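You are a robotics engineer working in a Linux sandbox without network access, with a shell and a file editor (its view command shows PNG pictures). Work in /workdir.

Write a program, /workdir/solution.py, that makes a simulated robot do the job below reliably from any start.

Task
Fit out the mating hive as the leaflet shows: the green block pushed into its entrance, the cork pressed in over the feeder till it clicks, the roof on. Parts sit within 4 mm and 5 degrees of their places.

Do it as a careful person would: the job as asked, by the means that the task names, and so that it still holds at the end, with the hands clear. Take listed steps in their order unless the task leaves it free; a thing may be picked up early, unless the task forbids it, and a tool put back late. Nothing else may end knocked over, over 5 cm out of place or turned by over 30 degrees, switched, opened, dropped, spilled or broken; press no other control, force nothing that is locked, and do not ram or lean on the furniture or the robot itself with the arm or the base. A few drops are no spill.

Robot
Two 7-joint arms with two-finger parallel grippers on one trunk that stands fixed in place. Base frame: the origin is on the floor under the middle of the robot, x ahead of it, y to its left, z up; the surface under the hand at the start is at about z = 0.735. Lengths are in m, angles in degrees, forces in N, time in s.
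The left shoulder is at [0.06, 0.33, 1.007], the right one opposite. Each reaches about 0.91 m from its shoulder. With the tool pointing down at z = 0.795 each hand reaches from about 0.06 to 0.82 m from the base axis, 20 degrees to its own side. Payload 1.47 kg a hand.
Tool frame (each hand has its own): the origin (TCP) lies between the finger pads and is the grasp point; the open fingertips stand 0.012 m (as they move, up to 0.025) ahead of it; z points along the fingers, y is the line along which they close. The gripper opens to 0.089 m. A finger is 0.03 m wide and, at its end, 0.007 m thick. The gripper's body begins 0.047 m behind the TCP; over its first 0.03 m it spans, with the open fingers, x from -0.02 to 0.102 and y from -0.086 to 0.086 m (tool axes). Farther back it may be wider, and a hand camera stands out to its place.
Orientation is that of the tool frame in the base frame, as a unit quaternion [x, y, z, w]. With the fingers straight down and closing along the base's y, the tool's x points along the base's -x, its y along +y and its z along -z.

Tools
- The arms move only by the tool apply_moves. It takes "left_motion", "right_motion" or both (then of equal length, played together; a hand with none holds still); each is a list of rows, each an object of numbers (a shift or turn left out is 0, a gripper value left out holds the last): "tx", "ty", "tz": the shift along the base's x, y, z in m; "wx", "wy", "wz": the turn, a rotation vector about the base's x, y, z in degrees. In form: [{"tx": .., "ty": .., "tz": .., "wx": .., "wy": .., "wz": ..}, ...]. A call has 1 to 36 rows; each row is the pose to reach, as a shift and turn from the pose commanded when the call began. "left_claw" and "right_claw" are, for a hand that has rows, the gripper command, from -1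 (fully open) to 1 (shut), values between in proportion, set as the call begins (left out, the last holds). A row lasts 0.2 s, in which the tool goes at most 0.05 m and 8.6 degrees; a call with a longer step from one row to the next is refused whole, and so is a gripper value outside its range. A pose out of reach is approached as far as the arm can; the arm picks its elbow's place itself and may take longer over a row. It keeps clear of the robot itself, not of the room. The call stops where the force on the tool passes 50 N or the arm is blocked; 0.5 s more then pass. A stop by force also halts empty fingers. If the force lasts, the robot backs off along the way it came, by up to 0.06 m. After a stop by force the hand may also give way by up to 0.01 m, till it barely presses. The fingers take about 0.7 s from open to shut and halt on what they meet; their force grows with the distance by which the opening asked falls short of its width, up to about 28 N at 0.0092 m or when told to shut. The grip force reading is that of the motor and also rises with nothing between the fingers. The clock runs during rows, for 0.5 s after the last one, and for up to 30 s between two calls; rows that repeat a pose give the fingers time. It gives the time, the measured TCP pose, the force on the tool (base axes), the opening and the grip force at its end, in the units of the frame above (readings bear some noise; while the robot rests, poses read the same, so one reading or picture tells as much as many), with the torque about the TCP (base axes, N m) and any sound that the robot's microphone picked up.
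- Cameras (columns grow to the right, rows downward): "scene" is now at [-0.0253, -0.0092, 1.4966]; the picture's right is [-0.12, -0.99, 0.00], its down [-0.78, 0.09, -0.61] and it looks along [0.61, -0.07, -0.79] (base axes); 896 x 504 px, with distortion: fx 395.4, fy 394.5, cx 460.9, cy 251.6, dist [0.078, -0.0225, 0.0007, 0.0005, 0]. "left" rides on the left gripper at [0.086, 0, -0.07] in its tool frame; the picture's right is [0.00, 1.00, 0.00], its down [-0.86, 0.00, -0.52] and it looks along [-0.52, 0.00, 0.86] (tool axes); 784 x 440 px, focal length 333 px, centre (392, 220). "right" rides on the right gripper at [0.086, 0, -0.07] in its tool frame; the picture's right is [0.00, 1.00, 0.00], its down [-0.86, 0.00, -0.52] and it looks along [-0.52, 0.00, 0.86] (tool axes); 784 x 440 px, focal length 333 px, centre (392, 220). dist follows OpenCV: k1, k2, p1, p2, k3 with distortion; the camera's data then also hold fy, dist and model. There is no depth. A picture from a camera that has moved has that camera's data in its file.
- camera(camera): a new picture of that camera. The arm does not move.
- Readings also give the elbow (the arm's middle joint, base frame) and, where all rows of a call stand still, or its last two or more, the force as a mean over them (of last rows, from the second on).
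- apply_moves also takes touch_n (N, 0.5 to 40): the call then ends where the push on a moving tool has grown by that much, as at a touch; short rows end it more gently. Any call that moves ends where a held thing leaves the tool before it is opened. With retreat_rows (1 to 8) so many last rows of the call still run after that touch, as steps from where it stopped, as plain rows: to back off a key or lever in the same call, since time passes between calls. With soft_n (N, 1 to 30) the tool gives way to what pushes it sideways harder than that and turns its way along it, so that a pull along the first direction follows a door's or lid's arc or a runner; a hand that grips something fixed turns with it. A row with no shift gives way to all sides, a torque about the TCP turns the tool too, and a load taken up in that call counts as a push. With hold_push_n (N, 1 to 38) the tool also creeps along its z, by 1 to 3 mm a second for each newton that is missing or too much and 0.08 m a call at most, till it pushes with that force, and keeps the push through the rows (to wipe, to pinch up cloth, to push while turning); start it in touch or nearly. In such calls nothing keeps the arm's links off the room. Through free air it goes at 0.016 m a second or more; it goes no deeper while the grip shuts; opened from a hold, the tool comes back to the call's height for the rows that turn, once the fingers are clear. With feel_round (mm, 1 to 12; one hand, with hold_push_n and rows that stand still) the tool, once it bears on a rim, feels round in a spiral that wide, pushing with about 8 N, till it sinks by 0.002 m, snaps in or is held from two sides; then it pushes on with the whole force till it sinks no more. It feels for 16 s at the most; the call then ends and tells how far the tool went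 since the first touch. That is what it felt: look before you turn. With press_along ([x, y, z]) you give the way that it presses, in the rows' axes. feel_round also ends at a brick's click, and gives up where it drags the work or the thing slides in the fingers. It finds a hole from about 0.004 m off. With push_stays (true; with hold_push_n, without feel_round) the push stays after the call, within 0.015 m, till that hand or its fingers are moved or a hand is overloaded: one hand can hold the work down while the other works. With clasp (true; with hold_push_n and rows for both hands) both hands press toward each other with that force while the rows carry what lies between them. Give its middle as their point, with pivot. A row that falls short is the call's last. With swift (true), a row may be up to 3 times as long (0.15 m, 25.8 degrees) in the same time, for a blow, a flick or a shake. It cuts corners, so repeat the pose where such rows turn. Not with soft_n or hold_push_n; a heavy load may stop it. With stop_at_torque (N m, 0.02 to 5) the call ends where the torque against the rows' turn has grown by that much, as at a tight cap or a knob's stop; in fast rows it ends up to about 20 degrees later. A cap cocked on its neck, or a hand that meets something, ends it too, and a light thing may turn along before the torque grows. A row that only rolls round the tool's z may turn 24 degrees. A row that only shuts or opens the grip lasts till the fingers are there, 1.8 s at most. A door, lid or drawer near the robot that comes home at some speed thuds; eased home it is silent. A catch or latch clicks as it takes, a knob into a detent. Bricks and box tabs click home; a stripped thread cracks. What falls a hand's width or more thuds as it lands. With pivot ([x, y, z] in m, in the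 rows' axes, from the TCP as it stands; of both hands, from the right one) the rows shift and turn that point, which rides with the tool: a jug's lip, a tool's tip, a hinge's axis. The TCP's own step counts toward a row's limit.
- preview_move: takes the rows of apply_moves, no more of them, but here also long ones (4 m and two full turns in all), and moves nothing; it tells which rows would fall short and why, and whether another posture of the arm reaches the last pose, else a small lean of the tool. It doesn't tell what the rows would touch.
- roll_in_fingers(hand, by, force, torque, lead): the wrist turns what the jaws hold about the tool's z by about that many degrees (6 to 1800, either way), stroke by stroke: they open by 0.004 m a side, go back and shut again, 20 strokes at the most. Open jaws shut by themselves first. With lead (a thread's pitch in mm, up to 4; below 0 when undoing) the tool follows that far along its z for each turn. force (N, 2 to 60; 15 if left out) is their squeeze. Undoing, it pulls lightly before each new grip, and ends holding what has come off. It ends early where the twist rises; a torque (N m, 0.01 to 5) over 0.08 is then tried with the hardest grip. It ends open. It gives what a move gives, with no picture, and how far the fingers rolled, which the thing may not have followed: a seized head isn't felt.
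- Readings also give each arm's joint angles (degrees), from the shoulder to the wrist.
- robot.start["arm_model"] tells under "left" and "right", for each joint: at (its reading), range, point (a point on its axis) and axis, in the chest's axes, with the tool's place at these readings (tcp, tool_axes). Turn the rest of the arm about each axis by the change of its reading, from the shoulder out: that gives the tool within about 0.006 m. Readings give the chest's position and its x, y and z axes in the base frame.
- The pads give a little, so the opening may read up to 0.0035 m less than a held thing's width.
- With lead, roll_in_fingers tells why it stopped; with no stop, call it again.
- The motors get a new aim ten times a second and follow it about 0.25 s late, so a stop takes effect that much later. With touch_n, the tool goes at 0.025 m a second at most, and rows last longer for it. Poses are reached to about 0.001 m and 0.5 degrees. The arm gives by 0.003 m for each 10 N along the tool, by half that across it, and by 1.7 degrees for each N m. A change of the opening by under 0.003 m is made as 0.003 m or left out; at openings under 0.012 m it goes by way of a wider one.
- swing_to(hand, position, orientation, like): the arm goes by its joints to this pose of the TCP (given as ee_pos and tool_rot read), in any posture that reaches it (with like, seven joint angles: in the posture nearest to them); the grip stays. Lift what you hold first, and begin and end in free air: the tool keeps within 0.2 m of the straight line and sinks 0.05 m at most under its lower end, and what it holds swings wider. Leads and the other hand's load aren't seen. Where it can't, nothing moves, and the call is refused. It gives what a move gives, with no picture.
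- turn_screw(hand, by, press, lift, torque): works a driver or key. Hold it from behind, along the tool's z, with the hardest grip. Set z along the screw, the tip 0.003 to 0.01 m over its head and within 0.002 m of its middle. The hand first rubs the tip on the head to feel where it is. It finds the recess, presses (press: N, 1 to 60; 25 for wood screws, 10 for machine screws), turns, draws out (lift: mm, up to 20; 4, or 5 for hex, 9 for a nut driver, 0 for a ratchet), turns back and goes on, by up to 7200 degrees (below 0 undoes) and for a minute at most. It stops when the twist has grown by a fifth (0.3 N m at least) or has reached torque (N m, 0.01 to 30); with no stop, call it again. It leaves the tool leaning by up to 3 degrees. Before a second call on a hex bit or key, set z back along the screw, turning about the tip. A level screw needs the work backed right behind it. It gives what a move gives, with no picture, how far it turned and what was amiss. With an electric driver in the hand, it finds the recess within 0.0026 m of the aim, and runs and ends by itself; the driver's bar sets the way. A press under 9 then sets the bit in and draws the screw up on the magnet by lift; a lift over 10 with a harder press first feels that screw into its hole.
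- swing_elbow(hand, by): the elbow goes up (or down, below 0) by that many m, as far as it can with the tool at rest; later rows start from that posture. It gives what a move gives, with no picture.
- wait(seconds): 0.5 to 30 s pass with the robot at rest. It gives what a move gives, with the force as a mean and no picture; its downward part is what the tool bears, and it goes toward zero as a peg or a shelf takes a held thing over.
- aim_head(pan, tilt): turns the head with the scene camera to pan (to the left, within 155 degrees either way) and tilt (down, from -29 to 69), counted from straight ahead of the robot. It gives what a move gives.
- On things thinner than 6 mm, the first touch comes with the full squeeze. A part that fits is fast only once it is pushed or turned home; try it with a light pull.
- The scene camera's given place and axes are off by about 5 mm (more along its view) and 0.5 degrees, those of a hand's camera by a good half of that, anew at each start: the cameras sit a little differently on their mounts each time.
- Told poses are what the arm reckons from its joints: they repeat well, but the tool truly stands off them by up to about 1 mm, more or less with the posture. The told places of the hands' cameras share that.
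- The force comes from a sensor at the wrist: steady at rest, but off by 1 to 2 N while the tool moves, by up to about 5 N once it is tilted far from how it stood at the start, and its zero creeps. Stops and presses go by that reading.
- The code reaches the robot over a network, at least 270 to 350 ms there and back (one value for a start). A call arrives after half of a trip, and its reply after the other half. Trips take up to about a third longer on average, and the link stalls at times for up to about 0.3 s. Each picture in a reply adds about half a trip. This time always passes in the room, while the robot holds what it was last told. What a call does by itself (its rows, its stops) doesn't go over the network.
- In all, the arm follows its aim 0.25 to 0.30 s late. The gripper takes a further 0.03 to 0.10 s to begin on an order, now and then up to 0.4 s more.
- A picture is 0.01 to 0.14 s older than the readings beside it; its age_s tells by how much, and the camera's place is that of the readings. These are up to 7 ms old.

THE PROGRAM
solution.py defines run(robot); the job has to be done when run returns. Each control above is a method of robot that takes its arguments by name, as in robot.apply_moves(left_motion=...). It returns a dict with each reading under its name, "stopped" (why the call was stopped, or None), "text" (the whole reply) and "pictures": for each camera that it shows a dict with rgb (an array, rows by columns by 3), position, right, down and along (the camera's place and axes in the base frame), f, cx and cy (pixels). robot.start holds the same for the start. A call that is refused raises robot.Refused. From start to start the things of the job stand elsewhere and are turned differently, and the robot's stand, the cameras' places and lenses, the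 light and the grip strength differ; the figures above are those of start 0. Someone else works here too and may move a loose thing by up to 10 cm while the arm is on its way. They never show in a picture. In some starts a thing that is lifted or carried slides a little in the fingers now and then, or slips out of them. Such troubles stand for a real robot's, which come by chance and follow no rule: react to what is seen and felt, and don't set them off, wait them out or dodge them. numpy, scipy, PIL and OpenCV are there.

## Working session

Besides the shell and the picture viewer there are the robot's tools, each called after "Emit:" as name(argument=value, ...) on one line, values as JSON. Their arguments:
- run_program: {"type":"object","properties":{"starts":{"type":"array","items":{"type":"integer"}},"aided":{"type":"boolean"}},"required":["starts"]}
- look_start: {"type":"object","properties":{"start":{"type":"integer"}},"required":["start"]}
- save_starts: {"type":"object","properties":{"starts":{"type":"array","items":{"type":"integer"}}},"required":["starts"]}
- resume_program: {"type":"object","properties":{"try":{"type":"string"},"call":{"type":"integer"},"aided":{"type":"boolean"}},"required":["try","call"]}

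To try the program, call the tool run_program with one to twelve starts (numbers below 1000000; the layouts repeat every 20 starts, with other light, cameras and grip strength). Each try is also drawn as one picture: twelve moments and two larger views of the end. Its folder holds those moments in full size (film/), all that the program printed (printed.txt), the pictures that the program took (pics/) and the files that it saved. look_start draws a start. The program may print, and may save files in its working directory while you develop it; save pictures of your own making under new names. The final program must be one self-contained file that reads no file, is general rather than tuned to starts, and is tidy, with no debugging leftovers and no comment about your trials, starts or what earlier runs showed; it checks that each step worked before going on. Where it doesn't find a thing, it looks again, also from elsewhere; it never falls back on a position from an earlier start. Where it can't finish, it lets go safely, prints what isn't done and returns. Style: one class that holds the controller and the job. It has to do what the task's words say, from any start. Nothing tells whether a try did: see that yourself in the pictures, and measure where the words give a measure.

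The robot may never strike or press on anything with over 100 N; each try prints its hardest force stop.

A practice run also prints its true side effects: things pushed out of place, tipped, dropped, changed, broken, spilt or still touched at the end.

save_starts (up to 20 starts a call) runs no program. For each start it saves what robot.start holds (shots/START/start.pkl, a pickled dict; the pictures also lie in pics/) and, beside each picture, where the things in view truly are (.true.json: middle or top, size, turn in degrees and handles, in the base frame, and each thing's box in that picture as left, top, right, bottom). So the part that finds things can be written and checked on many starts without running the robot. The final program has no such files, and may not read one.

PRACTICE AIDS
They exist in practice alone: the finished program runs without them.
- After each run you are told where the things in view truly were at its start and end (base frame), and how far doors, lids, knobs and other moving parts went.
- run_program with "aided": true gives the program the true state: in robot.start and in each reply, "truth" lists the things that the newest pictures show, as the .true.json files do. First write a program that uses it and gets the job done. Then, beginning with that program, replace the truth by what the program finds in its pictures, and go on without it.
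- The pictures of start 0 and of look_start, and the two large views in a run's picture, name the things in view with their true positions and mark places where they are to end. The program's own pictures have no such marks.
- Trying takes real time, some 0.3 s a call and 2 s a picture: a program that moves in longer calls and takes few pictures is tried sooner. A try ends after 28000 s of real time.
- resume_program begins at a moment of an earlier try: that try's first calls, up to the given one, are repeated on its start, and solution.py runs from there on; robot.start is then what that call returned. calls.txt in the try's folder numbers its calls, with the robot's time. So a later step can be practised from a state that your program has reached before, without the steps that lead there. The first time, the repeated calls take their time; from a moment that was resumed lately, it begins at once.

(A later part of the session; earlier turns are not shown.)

```bash
cd /workdir/dev; cat src/30_vision.py
```

```text
# ---------------------------------------------------------------- vision

# How far a pose may be off, along and about x, y and z.
STANDING = (30, 30, 0.5, 0.08, 0.08, 10)
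FLAT = (30, 30, 0.01, 0.01, 0.01, 0.01)
SEATED = (1, 1, 1, 0.5, 0.5, 0.7)
ANYHOW = (8, 8, 8, 8, 8, 8)


def tint_of(rgb):
    """Red over green and blue over green, both made independent of the exposure, the lightness, and the glare."""
    level = np.log((np.clip(rgb, 0, 255) + 12) / (275 - np.clip(rgb, 0, 255)))
    light = level.mean(-1, keepdims=True)
    glare = np.clip((rgb.max(-1, keepdims=True) - 215) / 40, 0, 1) ** 2
    return np.concatenate([(level[..., ::2] - level[..., 1:2]) * np.exp(-light / 4), light, glare], -1)


def likeness(tint, colour):
    """From 0 to 1: how well a tint suits a colour, given by name or by index. Glare makes a tint vaguer."""
    index = list(COLOURS).index(colour) if isinstance(colour, str) else colour
    spread = COLOUR_SPREADS[index] * (1 + 1.5 * tint[..., 3:])
    distance = np.sum(((tint[..., :3] - COLOUR_MEANS[index]) / spread) ** 2, -1)
    return 1 / (1 + (distance / 6) ** 3)


def make_view(picture):
    """A picture as a pinhole view. `hiders` lists the (shape, pose) pairs that may stand in the way."""
    where = np.eye(4)
    axes = np.column_stack([picture["right"], picture["down"], picture["along"]])
    where[:3, :3], where[:3, 3] = Rotation.from_matrix(axes).as_matrix(), 1000 * np.array(picture["position"])
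    focal = np.array([picture["f"], picture.get("fy", picture["f"])])
    centre = np.array([picture["cx"], picture["cy"]]) - 0.5
    rgb = np.asarray(picture["rgb"], np.float32)
    if picture.get("dist") is not None:
        lens = np.array([[focal[0], 0, centre[0]], [0, focal[1], centre[1]], [0, 0, 1]])
        rgb = cv2.undistort(rgb, lens, np.array(picture["dist"], float))
    return Record(told=where, pose=where, focal=focal, centre=centre, rgb=cv2.GaussianBlur(rgb, (0, 0), 0.6),
                  size=np.array(rgb.shape[1::-1]), cast=np.zeros(4), hiders=[])


def project(view, points):
    return points[..., :2] / np.maximum(points[..., 2:], 1) * view.focal + view.centre


def rays_through(view, pixels):
    return np.column_stack([(pixels - view.centre) / view.focal, np.ones(len(pixels))])


def on_level(view, pixels, height):
    """Where the rays through these pixels come down to a height."""
    rays = rays_through(view, pixels) @ view.pose[:3, :3].T
    return view.pose[:3, 3] + rays * (height - view.pose[2, 3]) / np.minimum(rays[:, 2:], -1e-3)


def inside(view, pixels, border=0):
    return np.all((pixels >= border) & (pixels <= view.size - 1 - border), axis=-1)


def sample(view, pixels):
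    return cv2.remap(view.rgb, pixels.astype(np.float32), None, cv2.INTER_CUBIC, borderMode=cv2.BORDER_REPLICATE)


def pixel_grid(low, high, step):
    return np.stack(np.meshgrid(*[np.arange(a, b + step / 2, step) for a, b in zip(low, high)]), -1)


def colour_cast(view):
    """By how much this camera's tints are off, judged by the wood of the table."""
    pixels = pixel_grid((0, 0), view.size - 1, 4)
    tint = tint_of(sample(view, pixels))[..., :3].reshape(-1, 3)
    spots = on_level(view, pixels.reshape(-1, 2), TABLE)
    off = tint[np.all(np.abs(spots[:, :2] - (480, -150)) < (220, 550), axis=1)] - COLOURS["table"][0]
    return np.r_[np.median(off[np.all(np.abs(off) < (0.27, 0.21, 1.0), axis=1)], axis=0), 0]


def known_scene(view, pixels):
    """Depth and colour of the nearest of the view's hiders at each pixel; beyond them lies the table."""
    rays, to_camera = rays_through(view, pixels), inv(view.pose)
    depths, colours = np.full(len(pixels), np.inf), np.full(len(pixels), list(COLOURS).index("table"))
    for shape, where in view.hiders:
        depth, face = cast(shape, to_camera @ where, rays)
        nearer = depth < depths
        depths[nearer], colours[nearer] = depth[nearer], shape.colours[face[nearer]]
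    return depths, colours


def depth_of(view, pixels):
    return known_scene(view, pixels)[0]


def expected_edges(view, shape, in_camera):
    """The edge points of a shape that should show plainly, with the faces on their two sides."""
    points = carried(in_camera, shape.points)
    index = np.flatnonzero((points[:, 2] > 20) & inside(view, project(view, points), 5))
    pixels, depth = project(view, points[index]), points[index, 2]
    along = unit(project(view, points[index] + 0.1 * shape.tangents[index] @ in_camera[:3, :3].T) - pixels)
    across = along[:, ::-1] * (-1, 1)
    hits = [cast(shape, in_camera, rays_through(view, pixels + step * across)) for step in (-1.5, -0.03, 0.03, 1.5)]
    faces = np.array([face for _, face in hits])
    colours, normals = np.where(faces < 0, -1, shape.colours[faces]), shape.normals[faces]
    same = (colours[1:] == colours[:-1]) & ((faces[1:] < 0) | (np.sum(normals[1:] * normals[:-1], -1) > 0.6))
    upward = normals @ (view.pose @ in_camera)[2, :3]
    lighter = upward[3] - upward[0]
    plain = (same[0] & same[2] & (faces[1] != faces[2]) & (np.minimum(hits[1][0], hits[2][0]) > depth - 1)
             & ((colours[0] != colours[3]) | (np.abs(lighter) > 0.5)))
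    for step in (-3, 3):
        plain[plain] = depth_of(view, (pixels + step * across)[plain]) > depth[plain] - 2
    return Record(points=shape.points[index[plain]], pixels=pixels[plain], along=along[plain],
                  across=across[plain], colours=colours[[0, 3]][:, plain], lighter=lighter[plain])


def find_edges(view, shape, in_camera, reach):
    """Looks up to `reach` pixels across each expected edge for a step between the right colours."""
    edges = expected_edges(view, shape, in_camera)
    edges.strength = np.zeros(len(edges.pixels))
    if not len(edges.pixels):
        return edges
    steps = np.arange(-reach - 2.5, reach + 2.6, 0.5)
    line = edges.pixels[:, None] + steps[:, None] * edges.across[:, None]
    rgb = np.mean([sample(view, line + k * edges.along[:, None]) for k in (-1.5, -0.5, 0.5, 1.5)], axis=0)
    tint = tint_of(rgb) - view.cast
    before, after, steps = tint[:, :-8], tint[:, 8:], steps[4:-4]
    slope = norm(rgb[:, 5:-3] - rgb[:, 3:-5] + (rgb[:, 6:-2] - rgb[:, 2:-6]) / 2, axis=2) / 2
    first, second = edges.colours[:, :, None]
    suits = (np.where(first < 0, 1 - 0.7 * likeness(before, second), likeness(before, first))
             * np.where(second < 0, 1 - 0.7 * likeness(after, first), likeness(after, second))
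             * ((first != second) | ((after - before)[..., 2] * edges.lighter[:, None] > 0)))
    peak = np.pad((slope[:, 1:-1] >= slope[:, 2:]) & (slope[:, 1:-1] > slope[:, :-2]), ((0, 0), (1, 1)))
    strength = peak * np.clip((slope - 3) / (slope + 12), 0, 1) * suits ** 0.4
    best = np.clip((strength * np.exp(-0.4 * (steps / reach) ** 2)).argmax(1), 1, len(steps) - 2)
    rows = np.arange(len(best))
    left, top, right = (slope[rows, best + k] for k in (-1, 0, 1))
    offset = steps[best] + 0.25 * np.clip((left - right) / (left - 2 * top + right - 1e-9), -1, 1)
    edges.pixels = edges.pixels + offset[:, None] * edges.across
    edges.strength = strength[rows, best]
    return edges


def unknown(start, spread):
    """A pose to be fitted; `spread` tells how far it may shift along and turn about its own axes."""
    return Record(start=start, pose=start, spread=np.array(spread, float))


def chained(links):
    matrix = np.eye(4)
    for link in links:
        matrix = matrix @ getattr(link, "pose", link)
    return matrix


def edge_errors(unknowns, view, chain, edges):
    """The edges' errors in pixels, and how these change with the unknown poses."""
    points = carried(chained(chain), edges.points)
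    errors = np.sum((project(view, points) - edges.pixels) * edges.across, axis=1)
    pull = edges.across * view.focal / points[:, 2:]
    pull = np.column_stack([pull, -np.sum(pull * points[:, :2], axis=1) / points[:, 2]])
    slopes = np.zeros((len(points), 6 * len(unknowns)))
    for (slot, item), (place, link) in product(enumerate(unknowns), enumerate(chain, 1)):
        if link is item:
            local = pull @ chained(chain[:place])[:3, :3]
            lever = carried(chained(chain[place:]), edges.points)
            slopes[:, 6 * slot:6 * slot + 6] = np.hstack([local, np.radians(np.cross(lever, local))])
    return errors, slopes


def adjust(unknowns, sightings, reaches=(8, 4, 2, 2)):
    """Moves the unknown poses till the models lie on the pictures' edges.

    A sighting is (view, shape, chain); the product of its chain of poses and unknowns is
    the shape's pose in the camera. Gives, for each, the share and the number of edge points met.
    """
    stiffness = np.concatenate([item.spread for item in unknowns]) ** -2.0
    for reach in reaches:
        found = [find_edges(view, shape, chained(chain), reach) for view, shape, chain in sightings]
        for scale in reach * np.array([0.8, 0.5, 0.35, 0.25, 0.25]):
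            drift = [inv(item.start) @ item.pose for item in unknowns]
            gradient = stiffness * np.concatenate([np.r_[d[:3, 3], turn_of(d)] for d in drift])
            curvature, met = np.diag(stiffness), []
            for (view, _, chain), edges in zip(sightings, found):
                errors, slopes = edge_errors(unknowns, view, chain, edges)
                weights = 2 * edges.strength ** 2 / (1 + (errors / scale) ** 2) ** 2
                curvature += slopes.T @ (slopes * weights[:, None])
                gradient += slopes.T @ (errors * weights)
                met.append((np.abs(errors) < 1) & (edges.strength > 0.15))
            steps = -np.linalg.solve(curvature, gradient).reshape(-1, 6)
            for item, step in zip(unknowns, steps):
                item.pose = item.pose @ pose(step[:3], step[3:])
    return [Record(share=m.sum() / max(len(m), 1), count=int(m.sum()), expected=len(m)) for m in met]


def colour_match(view, shape, where):
    """How well the picture has the shape's colours where it should show (0 to 1), and how much of it shows."""
    in_camera = inv(view.pose) @ where
    corners = np.clip(project(view, carried(in_camera, shape.corners)), -view.size / 2, 1.5 * view.size)
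    pixels = pixel_grid(corners.min(0), corners.max(0), max(np.ptp(corners, axis=0).max() / 45, 0.5)).reshape(-1, 2)
    depth, face = cast(shape, in_camera, rays_through(view, pixels))
    shows = (face >= 0) & inside(view, pixels) & (depth < depth_of(view, pixels) + 1)
    if shows.sum() < 10:
        return 0.0, 0.0
    tint = tint_of(sample(view, pixels[None, shows]))[0] - view.cast
    return likeness(tint, shape.colours[face[shows]]).mean(), shows.sum() / np.sum(face >= 0)


def patches(view, colour):
    """Middles of the patches of a colour that known things don't account for, the largest first."""
    pixels = pixel_grid((0, 0), view.size - 2, 2)
    mask = likeness(tint_of(sample(view, pixels)) - view.cast, colour) > 0.5
    known = np.zeros(mask.shape, np.uint8)
    known[mask] = np.isfinite(depth_of(view, pixels[mask]))
    mask = (mask & (cv2.dilate(known, np.ones((3, 3))) == 0)).astype(np.uint8)
    mask = cv2.morphologyEx(mask, cv2.MORPH_OPEN, np.ones((2, 2)))
    _, _, stats, middles = cv2.connectedComponentsWithStats(cv2.morphologyEx(mask, cv2.MORPH_CLOSE, np.ones((5, 5))))
    areas = 4 * stats[1:, cv2.CC_STAT_AREA]
    return [(2 * middles[1 + k], areas[k]) for k in np.argsort(-areas)]


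def distinct(poses, distance, angle):
    """Those of the poses that aren't near an earlier one."""
    chosen = []
    for where in poses:
        if not any(near(where, other, distance, angle) for other in chosen):
            chosen.append(where)
            yield where


def standing_poses(view, shape, colour, yaws):
    """Rough poses at which the shape, standing on the table, covers patches of its colour."""
    results, tried = [], []
    for pixel, area in patches(view, colour):
        spot = on_level(view, pixel[None], TABLE + shape.middle[2])[0]
        size = norm(shape.high - shape.low) / 2
        radius = size * view.focal[0] / carried(inv(view.pose), spot)[2]
        if area < 0.02 * radius ** 2 or norm(spot[:2]) > 1100 or any(norm(spot - s) < size / 2 for s in tried):
            continue
        tried.append(spot)
        step = radius / 15
        window = pixel_grid(pixel - 19 * step, pixel + 19 * step, step)
        field = pixel_grid(pixel - 31 * step, pixel + 31 * step, step)
        tint = tint_of(sample(view, field)) - view.cast
        free = inside(view, field) & np.isinf(depth_of(view, field.reshape(-1, 2))).reshape(field.shape[:2])
        gains = {c: ((likeness(tint, c) - 0.5) * free).astype(np.float32) for c in set(shape.colours)}
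        rays = rays_through(view, window.reshape(-1, 2))
        for yaw in yaws:
            standing = turned(z=yaw) @ pose(-shape.middle)
            face = cast(shape, inv(view.pose) @ pose(spot) @ standing, rays)[1].reshape(window.shape[:2])
            drawn = np.where(face < 0, -1, shape.colours[face])
            score = sum(cv2.matchTemplate(gain, (drawn == c).astype(np.float32), cv2.TM_CCORR)
                        for c, gain in gains.items())
            _, best, _, corner = cv2.minMaxLoc(score)
            moved = on_level(view, (pixel + (np.array(corner) - 12) * step)[None], spot[2])[0]
            results.append((best, pose(moved) @ standing))
        if len(tried) == 5:
            break
    ranked = [where for score, where in sorted(results, key=lambda result: -result[0]) if score > 0]
    return list(distinct(ranked, 30, 25))[:4]


def levelled(shape, start, spread):
    """The chain for fitting a shape whose spread is given about its middle, with z along the vertical."""
    level = pose(carried(start, shape.middle), (0, 0, yaw_of(start)))
    return [unknown(level, spread), inv(level) @ start]


def match(views, shape, start, spread=STANDING, reaches=(10, 6, 3, 2)):
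    """Fits a shape from a rough pose and rates how well the pictures bear it out."""
    chain = levelled(shape, start, spread)
    found = adjust(chain[:1], [(view, shape, [inv(view.pose)] + chain) for view in views], reaches)
    count, expected = np.sum([(f.count, f.expected) for f in found], axis=0)
    colours, shown = np.transpose([colour_match(view, shape, chained(chain)) for view in views])
    return Record(pose=chained(chain), count=count, expected=expected, share=count / max(expected, 1),
                  colour=colours @ shown / (shown.sum() + 1e-9), shown=shown.max())


def vagueness(view, shape, where, spread):
    """How uncertain a fit of the shape in this view would be in its worst direction."""
    chain = [inv(view.pose)] + levelled(shape, where, spread)
    slopes = edge_errors(chain[1:2], view, chain, expected_edges(view, shape, chained(chain)))[1]
    return np.sqrt(np.diag(inv(slopes.T @ slopes + np.diag(chain[1].spread ** -2.0))).max())


def best_of(results):
    return max(filter(None, results), key=lambda r: r.share * r.colour * r.shown ** 0.3, default=None)


def right_way_round(views, shape, result):
    """A match, or the one half a turn from it where the pictures speak clearly for that."""
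    other = match(views, shape, result.pose @ turned(z=180))
    return other if 3 * other.count - other.expected > 3 * result.count - result.expected + 10 else result


def slots_right_way(views, shape, where):
    """Of the four poses in which the excluder has the same outline, the one that suits its slots."""
    y, z = pixel_grid((-48, -100), (48, -3), 1).reshape(-1, 2).T
    slotted = (np.abs((y + 43.5) % 29 - 14.5) < 12) & ((z + 19.1) % 8.3 < 4.2) & (np.abs(z + 54.4) < 40) & (abs(y) < 42)

    def contrast(option, view):
        side = 2 * np.sign(carried(inv(option), view.pose[:3, 3])[0])
        points = carried(inv(view.pose) @ option, np.column_stack([np.full(len(y), side), y, z]))
        pixels = project(view, points)
        shows = inside(view, pixels) & (depth_of(view, pixels) > points[:, 2])
        light = tint_of(sample(view, pixels[None]))[0, shows, 2]
        return -np.sum((light - light.mean()) * slotted[shows]) if shows.any() else 0

    options = [where @ pose(shape.middle, (turn, 0, 0)) @ pose(-shape.middle) for turn in range(0, 360, 90)]
    return max(options, key=lambda option: sum(contrast(option, view) for view in views) + 30 * option[2, 2])


def skin_of(shape, random, count=220):
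    """Points strewn over what shows of a shape from six sides, with their faces and the area of each."""
    size = shape.high - shape.low
    area = 2 * np.sum(np.prod(size) / size) / count
    points, faces = [], []
    for axis, side in product(range(3), (-1, 1)):
        eye = shape.middle + 1e4 * side * np.eye(3)[axis]
        rays = random.uniform(shape.low, shape.high, (int(np.prod(size) / size[axis] / area) + 1, 3)) - eye
        depth, face = cast(shape, pose(-eye), rays)
        points.append(eye + rays[face >= 0] * depth[face >= 0, None])
        faces.append(face[face >= 0])
    return np.vstack(points) - shape.middle, np.concatenate(faces), area


def evidence_in(view, colours):
    """Maps of half the size: the known things' depth, and how much better than theirs each colour suits."""
    pixels = pixel_grid((0, 0), view.size - 2, 2)
    tint = tint_of(sample(view, pixels)) - view.cast
    depth, known = (values.reshape(pixels.shape[:2]) for values in known_scene(view, pixels.reshape(-1, 2)))
    explained = np.maximum(likeness(tint, known), 0.35)
    spots = on_level(view, pixels.reshape(-1, 2), TABLE + 60).reshape(*pixels.shape[:2], 3)
    on_table = np.all(np.abs(spots[..., :2] - (500, -100)) < (330, 620), axis=-1)
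    gains = np.array([(likeness(tint, colour) - explained) * on_table for colour in colours])
    return Record(depth=depth, gains=np.pad(gains[:, 1:-1, 1:-1], ((0, 0), (1, 1), (1, 1))))


def tumbled_poses(views, shape, around, radius):
    """Rough poses, in any attitude and within `radius` of a point, that explain what else is in the views."""
    random = np.random.default_rng(0)
    points, faces, area = skin_of(shape, random)
    colours, kinds = np.unique(shape.colours[faces], return_inverse=True)
    maps = [evidence_in(view, colours) for view in views]

    def worth(middles, turns):
        axes = turns.as_matrix().transpose(0, 2, 1)
        spots, normals = points @ axes + middles[:, None], shape.normals[faces] @ axes
        sunk = np.maximum(TABLE - 2 - spots[..., 2].min(1), 0) + np.maximum(norm(middles - around, axis=1) - radius, 0)
        total = -40 * area * sunk / 10
        for view, evidence in zip(views, maps):
            local = (spots - view.pose[:3, 3]) @ view.pose[:3, :3]
            facing = np.maximum(-np.sum(normals @ view.pose[:3, :3] * unit(local), axis=-1), 0)
            column, row = np.clip(project(view, local) / 2 + 0.5, 0, view.size // 2 - 1).astype(int).transpose(2, 0, 1)
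            shows = local[..., 2] < evidence.depth[row, column] + 2
            total += area * np.sum(evidence.gains[kinds, row, column] * facing * shows, axis=1)
        return total

    middles = []
    for view, evidence in zip(views, maps):
        pixels = 2 * np.argwhere(cv2.blur(evidence.gains.max(0), (3, 3)) > 0.3)[:, ::-1]
        pixels = pixels[random.integers(len(pixels), size=20000)] if len(pixels) else pixels
        middles.append(on_level(view, pixels, TABLE + 170 * random.random((len(pixels), 1)) ** 1.5))
    middles = random.permutation(np.vstack(middles))
    middles = middles[norm(middles - around, axis=1) < radius][:8000]
    if not len(middles):
        return []
    rests = Rotation.create_group("O")
    turns = (Rotation.from_rotvec(random.normal(size=(len(middles), 3)) * (0.25, 0.25, 0))
             * Rotation.from_rotvec(random.random((len(middles), 1)) * (0, 0, np.pi / 2))
             * rests[random.integers(len(rests), size=len(middles))])
    scores = worth(middles, turns)
    for keep, step in zip((400, 300, 200, 150, 100, 80, 60, 60, 60, 60), np.geomspace(1, 0.15, 10)):
        parents = np.repeat(np.argsort(-scores)[:keep], 4000 // keep).reshape(-1, 4000 // keep)
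        noise = random.normal(size=(*parents.shape, 6)) * step * (np.arange(parents.shape[1]) > 0)[:, None]
        middles = middles[parents.ravel()] + noise.reshape(-1, 6)[:, :3] * norm(shape.high - shape.low) / 12
        turns = Rotation.from_rotvec(0.25 * noise.reshape(-1, 6)[:, 3:]) * turns[parents.ravel()]
        scores = worth(middles, turns)
        best = scores.reshape(parents.shape).argmax(1) + np.arange(len(parents)) * parents.shape[1]
        middles, turns, scores = middles[best], turns[best], scores[best]
    ranked = [pose(middles[k], turns[k].as_rotvec(degrees=True)) @ pose(-shape.middle)
              for k in np.argsort(-scores) if scores[k] > 0]
    return list(distinct(ranked, 12, 15))[:10]


def find_leaflet(views):
    """The pose at which the leaflet's foot and sides have white within them and the table without."""
    marks = [(x, 18 * side, side) for x in range(-180, 181, 72) for side in (-1, 1)]
    marks += [((210 - 18 * side) * end, up, side) for end in (-1, 1) for up in (40, 80, 120, 160) for side in (-1, 1)]
    across, up, side = np.transpose(marks)
    points = np.column_stack([across, 0.5 * up - 97, 0.866 * up + TABLE + 4])
    spots = np.pad(pixel_grid((500, -600), (1100, 400), 12).reshape(-1, 2), ((0, 0), (0, 1)))
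    yaws = np.arange(-130, -49, 4)
    scores = np.zeros((len(yaws), len(spots)))
    for view in views:
        tint = tint_of(view.rgb) - view.cast
        paper = likeness(tint, "white") - likeness(tint, "table")
        for score, yaw in zip(scores, yaws):
            pixels = project(view, carried(inv(view.pose), carried(turned(z=yaw), points) + spots[:, None]))
            score += cv2.remap(paper, pixels.astype(np.float32), None, cv2.INTER_LINEAR) @ side
    turn, spot = np.unravel_index(scores.argmax(), scores.shape)
    return pose(spots[spot] + (0, 0, TABLE), (0, 0, yaws[turn])) if scores.max() > 15 else None
```

```bash
cd /workdir/dev; cat src/40_reach.py
```

```text
# ---------------------------------------------------------------- the hand and its grips

OPEN = 88.8
MOST_LEAN = 52
SHOULDERS = {"left": np.array([60.0, 330, 1007]), "right": np.array([60.0, -330, 1007])}
CAMERA = shifted(86.3, 0, -70.1) @ turned(y=-31.17) @ turned(z=90)
DOWN = turned(y=180)
SIDES = [turned(x=90), turned(x=-90), turned(y=90), turned(y=-90)]
RACK_PLACES = {"excluder": shifted(109, 0, 113),
               **{f"frame {k}": shifted(x, 0, 114) for k, x in enumerate(RACK_NOTCHES, 1)}}


def raised(where, height):
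    return shifted(z=height) @ where


def spun(where, angle):
    """A pose turned about the vertical through its own origin."""
    return pose(where[:3, 3], (0, 0, angle)) @ pose(-where[:3, 3]) @ where


def between(a, b, share):
    middle = a @ pose(turn=share * turn_of(inv(a) @ b))
    middle[:3, 3] = a[:3, 3] + share * (b[:3, 3] - a[:3, 3])
    return middle


def nearest_on(path, where):
    """The pose along a path that lies nearest to the given one."""
    poses = [between(a, b, share) for a, b in zip(path, path[1:]) for share in np.linspace(0, 1, 21)]
    return min(poses, key=lambda p: norm((p - where)[:3, 3]))


def heading(tool):
    """The way along the table in which the hand camera looks."""
    return np.degrees(np.arctan2(-tool[0, 1], tool[1, 1]))


def lean(tool):
    return 180 - slant(tool)


def bearing(side, tool):
    way = tool[:3, 3] - SHOULDERS[side]
    return np.degrees(np.arctan2(way[1], way[0]))


def twist(side, tool):
    """How far the wrist is rolled from the middle of its range."""
    return (heading(tool) - bearing(side, tool)) % 360 - 180


def stretch(side, tool):
    """The distance from the shoulder to the joint that bends the wrist; 649 is the straight arm."""
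    way = carried(inv(tool), SHOULDERS[side])
    return np.hypot(way[2] + 247, norm(way[:2]) - 76)


def strain(side, tool):
    """How awkward a pose is for an arm; infinite where it is out of reach."""
    span, roll, wrist = stretch(side, tool), abs(twist(side, tool)), carried(tool, (0, 0, -247))
    cramped = wrist[0] < 85 or norm(wrist[:2] - SHOULDERS[side][:2] * (1, -1)) < 225
    if not 150 < span < 634 or roll > 168 or lean(tool) > MOST_LEAN or cramped:
        return np.inf
    return (max(span - 590, 0) / 25) ** 2 + (max(220 - span, 0) / 35) ** 2 + (roll / 150) ** 6


@cache
def finger_shape(opening):
    return make_shape(finger_solids(opening), 5.0)


@cache
def wrist_points():
    return make_shape(wrist_solids(), 9.0).points


@cache
def hand_corners():
    return np.vstack([corners for _, corners in finger_solids(OPEN) + finger_solids(0) + wrist_solids()])


def grips(point, across, width, opening, tilts=(0,), cost=0.0):
    """Grips from above that shut along the direction `across` on a point 10 behind the fingertips."""
    return [Record(tool=pose(point) @ turned(z=across + flip) @ DOWN @ turned(y=tilt) @ shifted(z=10 - fingertip(width)),
                   width=width, opening=opening, cost=cost + (tilt / 30) ** 2, slanted=False)
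            for flip in (-90, 90) for tilt in tilts]


def slanted_grips(point, across, width, opening, tilts=range(-180, 180, 15), backs=(0, 6, 12)):
    """Grips for a part that has fallen over, with the fingers stopping some way short of the point."""
    return [changed(grip, tool=grip.tool @ shifted(z=-back), cost=3 + back / 10, slanted=True)
            for grip in grips(point, across, width, opening, tilts) for back in backs]


def approach(tool, grip):
    """The pose from which the fingers go in for a grip, and to which they come back."""
    way = -tool[:3, 2] if grip.slanted else unit((0, 0, 1) - tool[:3, 1] * tool[2, 1])
    return pose(25 * way) @ tool


def wall_grips():
    """Grips on the hive's walls, and on its rim alone for when it is full."""
    tilts, places = (0, 15, 30, -15), list(product((-65, -30, 0, 30), (-1, 1)))
    found = [grips((x, 60 * side, RIM - 22), 90, 16, 40, tilts, abs(x) / 100) for x, side in places]
    found += [grips((x, 64.5 * side, RIM + 4), 90, 7, 24, cost=3 + abs(x) / 100) for x, side in places]
    return sum(found + [grips((108 * side, 0, RIM - 22), 0, 12, 40, tilts, 1) for side in (-1, 1)], [])


def block_grips():
    by_ends = [grips((0, y, z), 0, 58, opening, (0, -8, -12, -16, -22, -28, 15, 30), (z - 15) / 6 + (80 - opening) / 20)
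               for y in (-8, -17, -20) for z in (15, 19) for opening in (80, 68)]
    return sum(by_ends + [grips((0, 0, z), 90, 38, 50, (0, 15, 30), 1 + (z - 13) / 6) for z in (13, 18)], [])


def frame_grips():
    return sum([grips((0, y, 2 + tilt / 12), 0, 16, 28, [tilt], abs(y) / 15)
                for y in (0, -20, 20) for tilt in (0, 15, 30, 40)], [])


def cork_grips():
    return sum([grips((0, 0, 18.5 + tilt / 5), across, 30, 44, [tilt])
                for across in range(0, 180, 20) for tilt in (0, 15, 30)], [])


def bar_grips(point, along, width):
    """Grips on one of a frame's bars, which runs along the given axis. They come from a face and stop short of the wax."""
    found = []
    for side, tilt in product((-1, 1), (25, 35, 40, 45, 50, 55, 65, 90, 115, 130, 135, 140)):
        back = 10 + (2.3 + 15.2 * abs(np.cos(np.radians(tilt)))) / np.sin(np.radians(tilt))
        found += slanted_grips((0, 0, 0), 90, width, width + 14, [side * tilt], [back])
    return [changed(grip, tool=pose(point, (90 * (along == "y"), 0, 0)) @ grip.tool) for grip in found]


def edge_grips(shape, width):
    """Grips on the two faces of a frame or the excluder, from all round."""
    rim = [(0, y, z) for y in (-40, 0, 40) for z in shape.middle[2] + np.array((-41, 0, 41))]
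    return [grip for point in rim for grip in slanted_grips(point, 0, width, width + 16, backs=[0])
            if grip.tool[:3, 2] @ (shape.middle - point) > 25]


def rescue_grips(name, shape):
    """Further grips for a part that doesn't stand upright."""
    found = []
    if name == "block":
        found = [slanted_grips((0, -6, 11), 0, 58, 74), slanted_grips((0, 0, 10), 90, 38, 52)]
    elif name == "cork":
        found = [slanted_grips((0, 0, 14), across, 30, 44, backs=(4, 10)) for across in range(0, 180, 20)]
    elif name == "feeder":
        found = [slanted_grips((0, y, z), 0, 46, 62, backs=[0]) for y in (-35, 0, 35) for z in (15, 50, 87)]
        found += [slanted_grips((0, 0, z), 90, 10, 30, (-50, -45, -40, 40, 45, 50), [0]) for z in (108, 111)]
    elif name == "excluder":
        found = [edge_grips(shape, 4)]
    elif name.startswith("frame"):
        found = [bar_grips((0, y, z), "z", 6.5) for y in (-43.75, 43.75) for z in (-40, -55, -70)]
        found += [bar_grips((0, 0, -7), "y", 14), bar_grips((0, 0, -93.5), "y", 5), edge_grips(shape, 15)]
    return sum(found, [])


def make_things():
    """All things by name, the parts in the leaflet's order.

    `seats` are a part's right poses in the hive and `turns` the yaws at which it looks the same.
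    A thing that sits in another has that as its `base`, and its pose there as its `place`.
    `aside` is how far the hand has to move sideways to see past the part. A part that touches down
    within `slack` of its seat is in. One that got lost has `last`, where its middle was, and is
    marked as `fallen` if it may lie anyhow.
    """
    def thing(name, solids, spacing, colour, handles=(), seat=None, turns=(0,), aside=0, slack=4, sides=SIDES):
        shape = make_shape(solids, spacing)
        return Record(name=name, solids=solids, shape=shape, colour=colour,
                      grips=list(handles), rescue=rescue_grips(name, shape), turns=turns, aside=aside, slack=slack,
                      sides=sides,
                      seats=[pose(seat, (0, 0, turn)) for turn in turns] if seat else [],
                      pose=None, base=None, place=None, last=None, fallen=False, fitted=False)

    things = {item.name: item for item in [
        thing("hive", hive_solids(), 4, "blue", wall_grips()),
        thing("rack", rack_solids(), 6, "pine"),
        thing("leaflet", leaflet_solids(), 8, "white"),
        thing("block", block_solids(), 2, "green", block_grips(), (ENTRANCE_X, -71.2, FLOOR)),
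        thing("excluder", excluder_solids(), 2, "steel", grips((0, 0, -12), 0, 4, 22, (0, 10, 18, 30)),
              (RAILS_X, 0, FLOOR + 103), (0, 180), slack=16, sides=SIDES[:2]),
        thing("feeder", feeder_solids(), 3, "red", grips((0, 0, 88), 90, 10, 34, (0, 8)),
              (FEEDER_X, 0, FLOOR), (0, 180), slack=16),
        *[thing(f"frame {k}", frame_solids(), 2.5, "pine", frame_grips(), (x, 0, 116), (0, 180), slack=7, sides=SIDES[2:])
          for k, x in enumerate(HIVE_NOTCHES, 1)],
        thing("board", board_solids(), 3, "pine", grips((0, 0, 19), 90, 18, 40) + grips((0, 0, 22), 90, 18, 40, [15]),
              (0, 0, LEDGE), aside=90),
        thing("cork", cork_solids(), 2, "cork", cork_grips(), (HOLE_X, 0, LEDGE), range(0, 360, 20)),
        thing("roof", roof_solids(), 5, "felt",
              grips((0, 0, 75), 90, 18, 44) + grips((0, 0, 78), 90, 18, 44, (-15, 15)),
              (0, 0, RIM - 14), (0, 180), aside=130, slack=7)]}
    for name, place in RACK_PLACES.items():
        things[name].base, things[name].place = things["rack"], place
    return things
```

```bash
cd /workdir/dev; sed -n 1,450p src/50_job.py
```

```text
# ---------------------------------------------------------------- the job

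Setback = RuntimeError
# Rounds of views straight down: the camera's x, its way out from the middle of the table, and its heading.
OVERVIEWS = ([(470, 265, 0), (580, 265, -20)], [(500, 0, -20), (680, 150, -10)], [(380, 480, 20), (600, 480, 10)])
SURE = 0.72
CELLS = np.pad(pixel_grid((100, -900), (900, 700), 10), ((0, 0), (0, 0), (0, 1)), constant_values=TABLE)


class HiveFitter:
    """Controls both arms and works through the leaflet."""

    def __init__(self, robot):
        self.robot = robot
        self.things = make_things()
        self.parts = [thing for thing in self.things.values() if thing.seats]
        self.hive, self.rack, self.leaflet = (self.things[name] for name in ("hive", "rack", "leaflet"))
        self.hands = [Record(side=side, out=out, offset=np.zeros(3), mount=np.eye(4), holds=None, doubts=False)
                      for side, out in (("left", 1), ("right", -1))]
        self.casts = {}
        self.ground = None
        self.snags = []
        self.clicked = False
        self.take_in(robot.start)
        for hand in self.hands:
            hand.aim = hand.pose

    # ---- readings and motion

    def take_in(self, reply):
        """Notes a reply's readings. A hand's `offset` brings them in line with its camera's pose."""
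        self.reply = reply
        self.clicked |= any(sound in str(reply.get("heard")) for sound in ("snap", "click"))
        for hand in self.hands:
            hand.elbow_roll = abs(reply[f"{hand.side}_joint angles"][2])
            hand.told = 1000 * np.array(reply[f"{hand.side}_ee_pos"])
            hand.opening = 1000 * reply[f"{hand.side}_grip_width"]
            hand.force = np.array(reply[f"{hand.side}_contact_force"])
            hand.pose = pose(hand.told + hand.offset,
                             Rotation.from_quat(reply[f"{hand.side}_tool_rot"]).as_rotvec(degrees=True))
        self.follow()

    def follow(self):
        """Lets held things go with their hand, and the others with what they sit in."""
        for hand in self.hands:
            if hand.holds:
                hand.holds.pose = hand.pose @ inv(hand.grasp)
        for thing in self.parts:
            if thing.base:
                thing.pose = None if thing.base.pose is None else thing.base.pose @ thing.place

    def other(self, hand):
        return self.hands[hand is self.hands[0]]

    def holder(self, thing):
        return next((hand for hand in self.hands if hand.holds is thing), None)

    def move(self, hand, path, opening=None, step=40.0, pause=0, **options):
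        """Takes the tool through a list of poses. Tells whether it got to the last one."""
        start = pose(hand.offset) @ hand.aim
        poses = [start] * pause
        for a, b in zip([start] + path, path):
            distance, angle = apart(a, b)
            count = max(1, int(np.ceil(max(distance / step, angle / 8))))
            poses += [between(a, b, k / count) for k in range(1, count + 1)]
        if opening is not None:
            options[f"{hand.side}_claw"] = float(np.clip(1 - 2 * opening / OPEN, -1, 1))
        arrived = True
        while poses and arrived:
            count = next((k for k, p in enumerate(poses) if k == 36 or apart(start, p)[1] > 170), len(poses))
            rows = [np.r_[(p - start)[:3, 3] / 1000, turn_of(p @ inv(start))].tolist() for p in poses[:count]]
            options[f"{hand.side}_motion"] = [dict(zip(("tx", "ty", "tz", "wx", "wy", "wz"), row)) for row in rows]
            self.take_in(self.robot.apply_moves(**options))
            sent, end, poses = [start] + poses[:count], poses[count - 1], poses[count:]
            load = norm(hand.force)
            arrived = not self.reply["stopped"] and near(hand.pose, end, 5 + load, 3 + load / 8)
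            if self.reply["stopped"] and "touch_n" in options:
                end = nearest_on(sent, hand.pose)
            elif not arrived:
                end = hand.pose
            start, hand.aim = end, pose(-hand.offset) @ end
            self.check_grip(hand)
        return arrived

    def nudge(self, hand, way, **options):
        """Shifts the tool from where it was last told to be."""
        return self.move(hand, [pose(hand.offset + way) @ hand.aim], **options)

    def set_fingers(self, hand, opening):
        self.move(hand, [], opening, pause=1)

    def sink(self, hand, goal, touch=4.0, step=5.0):
        """Goes gently to a pose. Tells whether it got there without touching anything."""
        return self.move(hand, [goal], step=step, touch_n=touch)

    def swing(self, hand, goal):
        """Goes to a pose by the joints, ending with the elbow up."""
        like = [-hand.out * bearing(hand.side, goal), 0, 0, 110, 0, 70, hand.out * twist(hand.side, goal)]
        try:
            self.take_in(self.robot.swing_to(
                hand=hand.side, position=((goal[:3, 3] - hand.offset) / 1000).tolist(),
                orientation=Rotation.from_matrix(goal[:3, :3]).as_quat().tolist(), like=list(map(float, like))))
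        except self.robot.Refused:
            return False
        hand.aim = pose(-hand.offset) @ hand.pose
        return near(hand.pose, goal, 8, 4)

    def cruising(self, tool, load=None, grasp=None):
        """The same pose, high enough for the hand and its load to pass over everything, even a lost thing."""
        tops = [carried(t.pose, t.shape.corners)[:, 2].max() for t in self.obstacles(load, self.leaflet)]
        tops += [TABLE + RIM + np.ptp(t.shape.corners[:, 2]) for t in self.things.values()
                 if t.pose is None and t.last is not None]
        low = carried(tool, hand_corners())[:, 2].min() - 3
        if load:
            low = min(low, carried(tool @ inv(grasp), load.shape.corners)[:, 2].min())
        return raised(tool, max(0, max(tops + [TABLE + RIM]) + 15 - low))

    def above(self, hand, tool):
        return self.cruising(tool, hand.holds, hand.holds and hand.grasp)

    def rise(self, hand):
        goal = self.above(hand, pose(hand.offset) @ hand.aim)
        if goal[2, 3] > hand.pose[2, 3] + 2:
            self.move(hand, [goal], step=20)

    def travel(self, hand, goal, opening=None):
        """Rises, crosses over with the wrist rolling the way that it can, and sinks to the goal."""
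        self.rise(hand)
        start, end = self.above(hand, hand.pose), self.above(hand, goal)
        roll = np.diff([twist(hand.side, tool) + bearing(hand.side, tool) for tool in (start, end)])[0]
        path = []
        for share in np.linspace(0, 1, int(max(apart(start, end)[0] / 36, abs(roll) / 7)) + 2)[1:-1]:
            tool = self.above(hand, spun(between(start, spun(end, -roll), share), roll * share))
            inward = pose(5 * unit((SHOULDERS[hand.side] - tool[:3, 3]) * (1, 1, 0)))
            while stretch(hand.side, tool) > 636:
                tool = inward @ tool
            path.append(tool)
        pause = max(0, 3 - len(path)) if opening is not None and abs(opening - hand.opening) > 5 else 0
        if not self.move(hand, path + [end] * (1 + pause), opening):
            if norm(hand.force) > 8:
                raise Setback("the hand met something on its way")
            self.nudge(hand, (0, 0, 60))
            if not (self.swing(hand, raised(end, 50)) and self.move(hand, [end])):
                raise Setback("the arm doesn't get there")
        if end[2, 3] > goal[2, 3] + 0.3 and not self.sink(hand, goal):
            raise self.snag(goal, "the hand met something on its way down")

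    def park(self, hand):
        """Takes an empty hand out of the way, with its elbow up; a loaded one waits over the table."""
        rest = shifted(330, 530 * hand.out, 1080) @ turned(z=180) @ DOWN
        if hand.holds:
            rest = pose((420, 330 * hand.out, TABLE), turn_of(hand.pose))
            rest = self.above(hand, spun(rest, 180 - heading(rest)))
        if not near(hand.pose, rest, 20, 20):
            self.travel(hand, rest, None if hand.holds else OPEN)
        if hand.elbow_roll > 40 and not hand.holds:
            self.swing(hand, rest)

    def check_grip(self, hand):
        """Notices a thing that has left the fingers."""
        if hand.holds and (hand.opening < max(hand.grip.width - 6, 0.6) or "left the tool" in str(self.reply["stopped"])):
            lost, hand.holds, hand.doubts = hand.holds, None, False
            raise self.lose(lost, f"the {lost.name} slipped out of the fingers")

    def lose(self, thing, reason, fallen=True):
        """Forgets where a thing is, and gives the setback."""
        thing.last, thing.fallen = carried(thing.pose, thing.shape.middle), fallen and bool(thing.seats)
        thing.pose = thing.base = None
        self.follow()
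        return Setback(reason)

    def snag(self, tool, reason, weight=1):
        """Notes a tool pose that didn't work, so that plans keep away from it, and gives the setback."""
        self.snags += [tool] * weight
        return Setback(reason)

    # ---- seeing

    def view_of(self, camera, picture):
        view = make_view(picture)
        if camera not in self.casts:
            self.casts[camera] = colour_cast(view)
        view.cast = self.casts[camera]
        for hand in self.hands:
            if hand.side == camera:
                view.pose = view.told @ hand.mount
                hand.pose = view.told @ inv(CAMERA)
                hand.offset = hand.pose[:3, 3] - hand.told
                hand.lens = dict(focal=view.focal, centre=view.centre, size=view.size)
                view.hiders = [(finger_shape(round(hand.opening)), hand.pose)]
        self.follow()
        return view

    def look(self, camera):
        return self.view_of(camera, self.robot.camera(camera=camera)["pictures"][camera])

    def obstacles(self, *but):
        """The things whose poses are known, without the given ones and what sits in them."""
        return [t for t in self.things.values()
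                if t.pose is not None and not any(b is not None and (t is b or t.base is b) for b in but)]

    def past_things(self, view, *but):
        """The view with all known things, but for the given ones, as hiders."""
        return changed(view, hiders=view.hiders + [(t.shape, t.pose) for t in self.obstacles(*but)])

    def whole(self, thing):
        """The shape of a thing together with the parts that sit in it."""
        inner = [(colour, carried(part.place, corners))
                 for part in self.parts if part.base is thing for colour, corners in part.solids]
        return make_shape(thing.solids + inner, 4) if inner else thing.shape

    def calibrate(self, hand, views):
        """Finds how the camera sits on its hand from the outline of the open fingers."""
        solids = finger_solids(OPEN)
        pads = make_shape([s for k, s in enumerate(solids) if k % 5 < 3], 1.0)
        links = make_shape([s for k, s in enumerate(solids) if k % 5 >= 3])

        def fitted(start, rounds):
            tool = changed(unknown(inv(CAMERA), (3, 3, 3, 0.4, 0.4, 0.4)), pose=start)
            for reaches in rounds:
                sightings = [(changed(v, hiders=[(links, v.pose @ tool.pose)]), pads, [tool]) for v in views]
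                tool.count = sum(found.count for found in adjust([tool], sightings, reaches))
            return tool

        best = inv(CAMERA)
        for across, along, rounds in ((3, (-9, -3, 3, 9), [(22, 16), (10, 5), (3, 2)]),
                                      (1, (-2, 0, 2), [(4, 3), (2,)])):
            fits = [fitted(shifted(x, 0, z) @ best, rounds) for x in (-across, 0, across) for z in along]
            best = max(fits, key=lambda fit: fit.count).pose
        hand.mount = inv(best @ CAMERA)
        for view in views:
            view.pose = view.told @ hand.mount

    def search(self, view, thing):
        """The best match for a thing standing anywhere on the table in this view, or None."""
        shape, view = self.whole(thing), self.past_things(view, thing)
        starts = standing_poses(view, shape, thing.colour, range(0, 360 // len(thing.turns), 10))
        results = [match([view], shape, start) for start in starts]
        if results and len(thing.turns) == 1 and thing.grips:
            results = [right_way_round([view], shape, best_of(results))]
        return best_of([r for r in results if r.share > 0.48 and r.colour > 0.45 and r.shown > 0.1 and r.count > 20])

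    def confirm(self, view, thing):
        """The match for a thing close to where it is thought to be, or None."""
        shape, views = self.whole(thing), [self.past_things(view, thing)]
        result = match(views, shape, thing.pose, reaches=(6, 3, 2, 2))
        if result.share < 0.7:
            result = best_of([result, match(views, shape, thing.pose, reaches=(24, 12, 6, 3, 2))])
        if thing.name == "board":
            result = right_way_round(views, shape, result)
        return result if result.share * result.colour > 0.27 and result.count > 20 else None

    def put(self, thing, where):
        """Notes a thing's new pose; of those that look the same, the one nearest to the old pose."""
        old = where if thing.pose is None else thing.pose
        thing.pose = min((where @ turned(z=turn) for turn in thing.turns), key=lambda p: apart(p, old)[1])
        if thing.base:
            thing.place = inv(thing.base.pose) @ thing.pose
        self.follow()

    def observe(self, view, thing):
        """Brings a thing's pose up to date from a close view."""
        may_lie = bool(thing.base) or thing.fallen
        result = self.confirm(view, thing)
        if not may_lie and not (result and result.share > SURE):
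            result = best_of([result, self.search(view, thing)])
        if not result:
            raise self.lose(thing, f"the {thing.name} isn't where it was", may_lie)
        self.put(thing, result.pose)

    def observe_held(self, view, hand):
        """Measures how the part lies between the fingers, where it may have slid down and swung.

        A frame shows edge-on, so only its slide can be told, and the excluder is too thin even for that.
        """
        shape, view = hand.holds.shape, self.past_things(view, hand.holds)
        crossing = np.abs(shape.tangents @ hand.grasp[:3, 1]) > 0.7
        ends = changed(shape, points=shape.points[crossing], tangents=shape.tangents[crossing])
        plumb = turned(y=np.degrees(np.arctan2(-hand.pose[2, 0], -hand.pose[2, 2])))
        spread, drops = (1, 0.5, 3, 0.3, 2, 0.3), (0, 5, 10, -5)
        if hand.holds.name == "excluder":
            spread, drops = (0.01, 0.5, 0.01, 0.3, 0.01, 0.3), [0]
        elif hand.holds.name in RACK_PLACES and not hand.grip.slanted:
            spread = (0.5, 0.5, 3, 0.3, 0.01, 0.3)
        options = []
        for drop in drops:
            slide = unknown(shifted(z=drop), spread)
            chain = [inv(view.pose) @ hand.pose @ plumb, slide, inv(hand.grasp @ plumb)]
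            share = adjust([slide], [(view, shape, chain)], (9, 4, 2))[0].share
            share += adjust([unknown(np.eye(4), ANYHOW)], [(view, ends, chain)], [2])[0].share / 2
            options.append((share - abs(slide.pose[2, 3]) / 100, slide.pose))
        hand.grasp = hand.grasp @ plumb @ inv(plumb @ max(options, key=lambda option: option[0])[1])
        self.follow()

    def vantages(self, hand, point):
        """The poses within reach from which the hand's camera looks at a point from close by."""
        tools = [self.cruising(pose(point, (0, 0, yaw)) @ raised(DOWN, 60) @ turned(y=tilt))
                 for yaw in range(0, 360, 30) for tilt in (0, 20)]
        return [tool for tool in tools if strain(hand.side, tool) < np.inf]

    def look_at(self, hand, thing, tool):
        """A close view of a thing: from above the given pose, unless it shows far better from elsewhere."""
        tool = self.cruising(raised(tool, 60))
        tools = sorted(self.vantages(hand, carried(thing.pose, thing.shape.middle)), key=lambda t: apart(t, tool)[1])
        if strain(hand.side, tool) < np.inf or not tools:
            tools.insert(0, tool)
        if thing.name == "excluder":  # Seen from beyond its ends, its shiny edges mislead.
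            tools = [t for t in tools if abs((inv(thing.pose) @ t @ CAMERA)[1, 3]) < 51] or tools
        views = [Record(pose=t @ CAMERA, hiders=[(finger_shape(round(OPEN)), t)], **hand.lens) for t in tools]
        doubts = [vagueness(self.past_things(view, thing), thing.shape, thing.pose, FLAT) for view in views]
        self.travel(hand, next(t for t, doubt in zip(tools, doubts) if doubt <= 2.2 * min(doubts)), OPEN)
        return self.look(hand.side)

    def overview(self, hand, x, out, turn):
        """A view straight down from high above the table."""
        camera = shifted(x, out * hand.out - 75, 1240) @ turned(z=180 + turn * hand.out) @ DOWN @ turned(z=90)
        self.travel(hand, camera @ inv(CAMERA), OPEN)
        return self.look(hand.side)

    def survey(self):
        """Looks over the table, from more places if need be, till the pose of every thing is known."""
        first = self.ground is None
        views = {hand.side: [self.view_of(hand.side, self.robot.start["pictures"][hand.side])] if first else []
                 for hand in self.hands}
        for hand in self.hands:
            self.park(hand)
        scene = self.look("scene")
        sought = [t for t in self.things.values() if t is not self.leaflet and not t.base and not self.holder(t)
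                  and (t.grips or t.pose is None)]
        for viewpoints in OVERVIEWS:
            for hand in self.hands:
                if not hand.holds:
                    self.park(self.other(hand))
                    views[hand.side] += [self.overview(hand, *viewpoint) for viewpoint in viewpoints]
                    if first:
                        self.calibrate(hand, views[hand.side])
            for thing in sought:
                self.locate(thing, views["left"] + views["right"])
            for thing in sought:
                if thing.pose is None and thing.last is not None and thing.seats:
                    self.hunt(thing, views["left"] + views["right"])
            sought = [thing for thing in sought if thing.pose is None]
            if not sought:
                break
        if self.leaflet.pose is None:
            self.locate_leaflet([scene] + views["left"] + views["right"])
        if first:
            self.chart_ground(views["left"] + views["right"])

    def chart_ground(self, views):
        """Maps where things may be set down: among the things and on the bare wood beside them."""
        corners = np.vstack([carried(t.pose, t.shape.corners)[:, :2] for t in self.obstacles()])
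        sides = ConvexHull(corners).equations
        among = np.max(CELLS[..., :2] @ sides[:, :2].T + sides[:, 2], axis=-1) < 20
        pixels = [project(view, carried(inv(view.pose), CELLS)) for view in views]
        wood = np.max([likeness(tint_of(sample(view, p)) - view.cast, "table") * inside(view, p)
                       for view, p in zip(views, pixels)], axis=0)
        beside = (cv2.blur(wood, (3, 3)) > 0.75) & (np.abs(CELLS[..., 0] - corners[:, 0].min() - 150) < 150)
        self.ground = 10 * cv2.distanceTransform((among | beside).astype(np.uint8), cv2.DIST_L2, 5)

    def locate_leaflet(self, views):
        rough = find_leaflet(views)
        if rough is not None:
            sheet = unknown(rough, (15, 15, 0.1, 0.1, 0.1, 3))
            adjust([sheet], [(self.past_things(view), self.leaflet.shape, [inv(view.pose), sheet]) for view in views],
                   (14, 8, 4))
            self.leaflet.pose = sheet.pose

    def locate(self, thing, views):
        """Finds a thing where it was, or standing elsewhere. One that no view could show keeps its pose."""
        result = None
        if thing.pose is not None:
            result = best_of(r for r in (self.confirm(view, thing) for view in views) if r and r.share > 0.5)
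            shown = max(colour_match(self.past_things(view, thing), thing.shape, thing.pose)[1] for view in views)
            if not result and shown < 0.3:
                return
        if not thing.fallen and not (result and result.share > SURE):
            result = best_of([result] + [self.search(view, thing) for view in views])
        if result:
            self.put(thing, result.pose)
        elif thing.pose is not None:
            self.lose(thing, "", thing.fallen)

    def hunt(self, part, overviews):
        """Finds a part that may lie anyhow, from close by at the likeliest places."""
        overviews = [self.past_things(view) for view in overviews]
        close, far = ([pose(carried(where, part.shape.middle)) for where in tumbled_poses(overviews, part.shape, part.last, r)]
                      for r in (200, 900))
        for place in islice(distinct(close[:1] + [pose(part.last)] + far, 70, 1), 4):
            point = np.r_[place[:2, 3], TABLE + 50]
            hand = min(self.hands, key=lambda h: norm(point - SHOULDERS[h.side]) + 1000 * bool(h.holds))
            tools = self.vantages(hand, point)
            if not tools:
                continue
            self.park(self.other(hand))
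            views = []
            for roll in (-90, 0, 90):
                self.travel(hand, min(tools, key=lambda t: abs(twist(hand.side, t) - roll) + lean(t)), OPEN)
                views.append(self.look(hand.side))
            part.pose = self.pin_down(part, views, point)
            if part.pose is not None:
                return

    def pin_down(self, part, views, point):
        """The pose near a point, in any attitude, that several close views bear out for a part; or None."""
        for base in (self.hive, self.rack):
            result = base.pose is not None and best_of(self.confirm(view, base) for view in views)
            if result and near(result.pose, base.pose, 6, 3):
                self.put(base, result.pose)
        views = [self.past_things(view) for view in views]
        seats = [self.hive.pose @ seat for seat in part.seats[:1] if self.hive.pose is not None]
        starts = tumbled_poses(views, part.shape, point, 140) + seats + [slot for _, slot in self.free_slots(part)]

        def merit(result):
            return result.count * result.share * result.colour

        results = [match(views, part.shape, start, ANYHOW, (14, 8, 4, 2)) for start in starts]
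        for result in sorted(results, key=merit)[-2:]:
            middle = pose(part.shape.middle)
            results += [match(views, part.shape, result.pose @ middle @ pose(turn=turn) @ inv(middle), ANYHOW)
                        for turn in 180 * np.eye(3)]
        best = max(results, key=merit, default=None)
        if not (best and best.share > 0.45 and best.colour > 0.55 and best.count > 60):
            return None
        return slots_right_way(views, part.shape, best.pose) if part.name == "excluder" else best.pose

    # ---- planning

    @staticmethod
    def spare_room(tool, opening, obstacles):
        """The room that the hand has to spare in this pose; below 0 it is too near something."""
        spare = 8.0
        for points, margin in ((finger_shape(round(opening)).points, 0.8), (wrist_points(), 4)):
            points = carried(tool, points)
            spare = min([spare, points[:, 2].min() - TABLE - margin]
                        + [room(points, t.shape, t.pose, 14) - margin for t in obstacles])
            if spare < 0:
                break
        return spare

    def effort(self, hand, tools, top, opening, obstacles):
        """The cost of working in these tool poses after coming down from `top`; infinite where it can't be done."""
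        snags = sum(any(near(snag, tool, 20, 12) for tool in tools) for snag in self.snags)
        cost, spare = max(strain(hand.side, tool) for tool in tools + [top]) + (0, 4, np.inf)[min(snags, 2)], np.inf
        for tool in tools:
            if cost == np.inf or spare < 0:
                return np.inf
            spare = min(spare, self.spare_room(tool, opening, obstacles))
        return cost + 2 / (1 + spare) if spare >= 0 else np.inf
```

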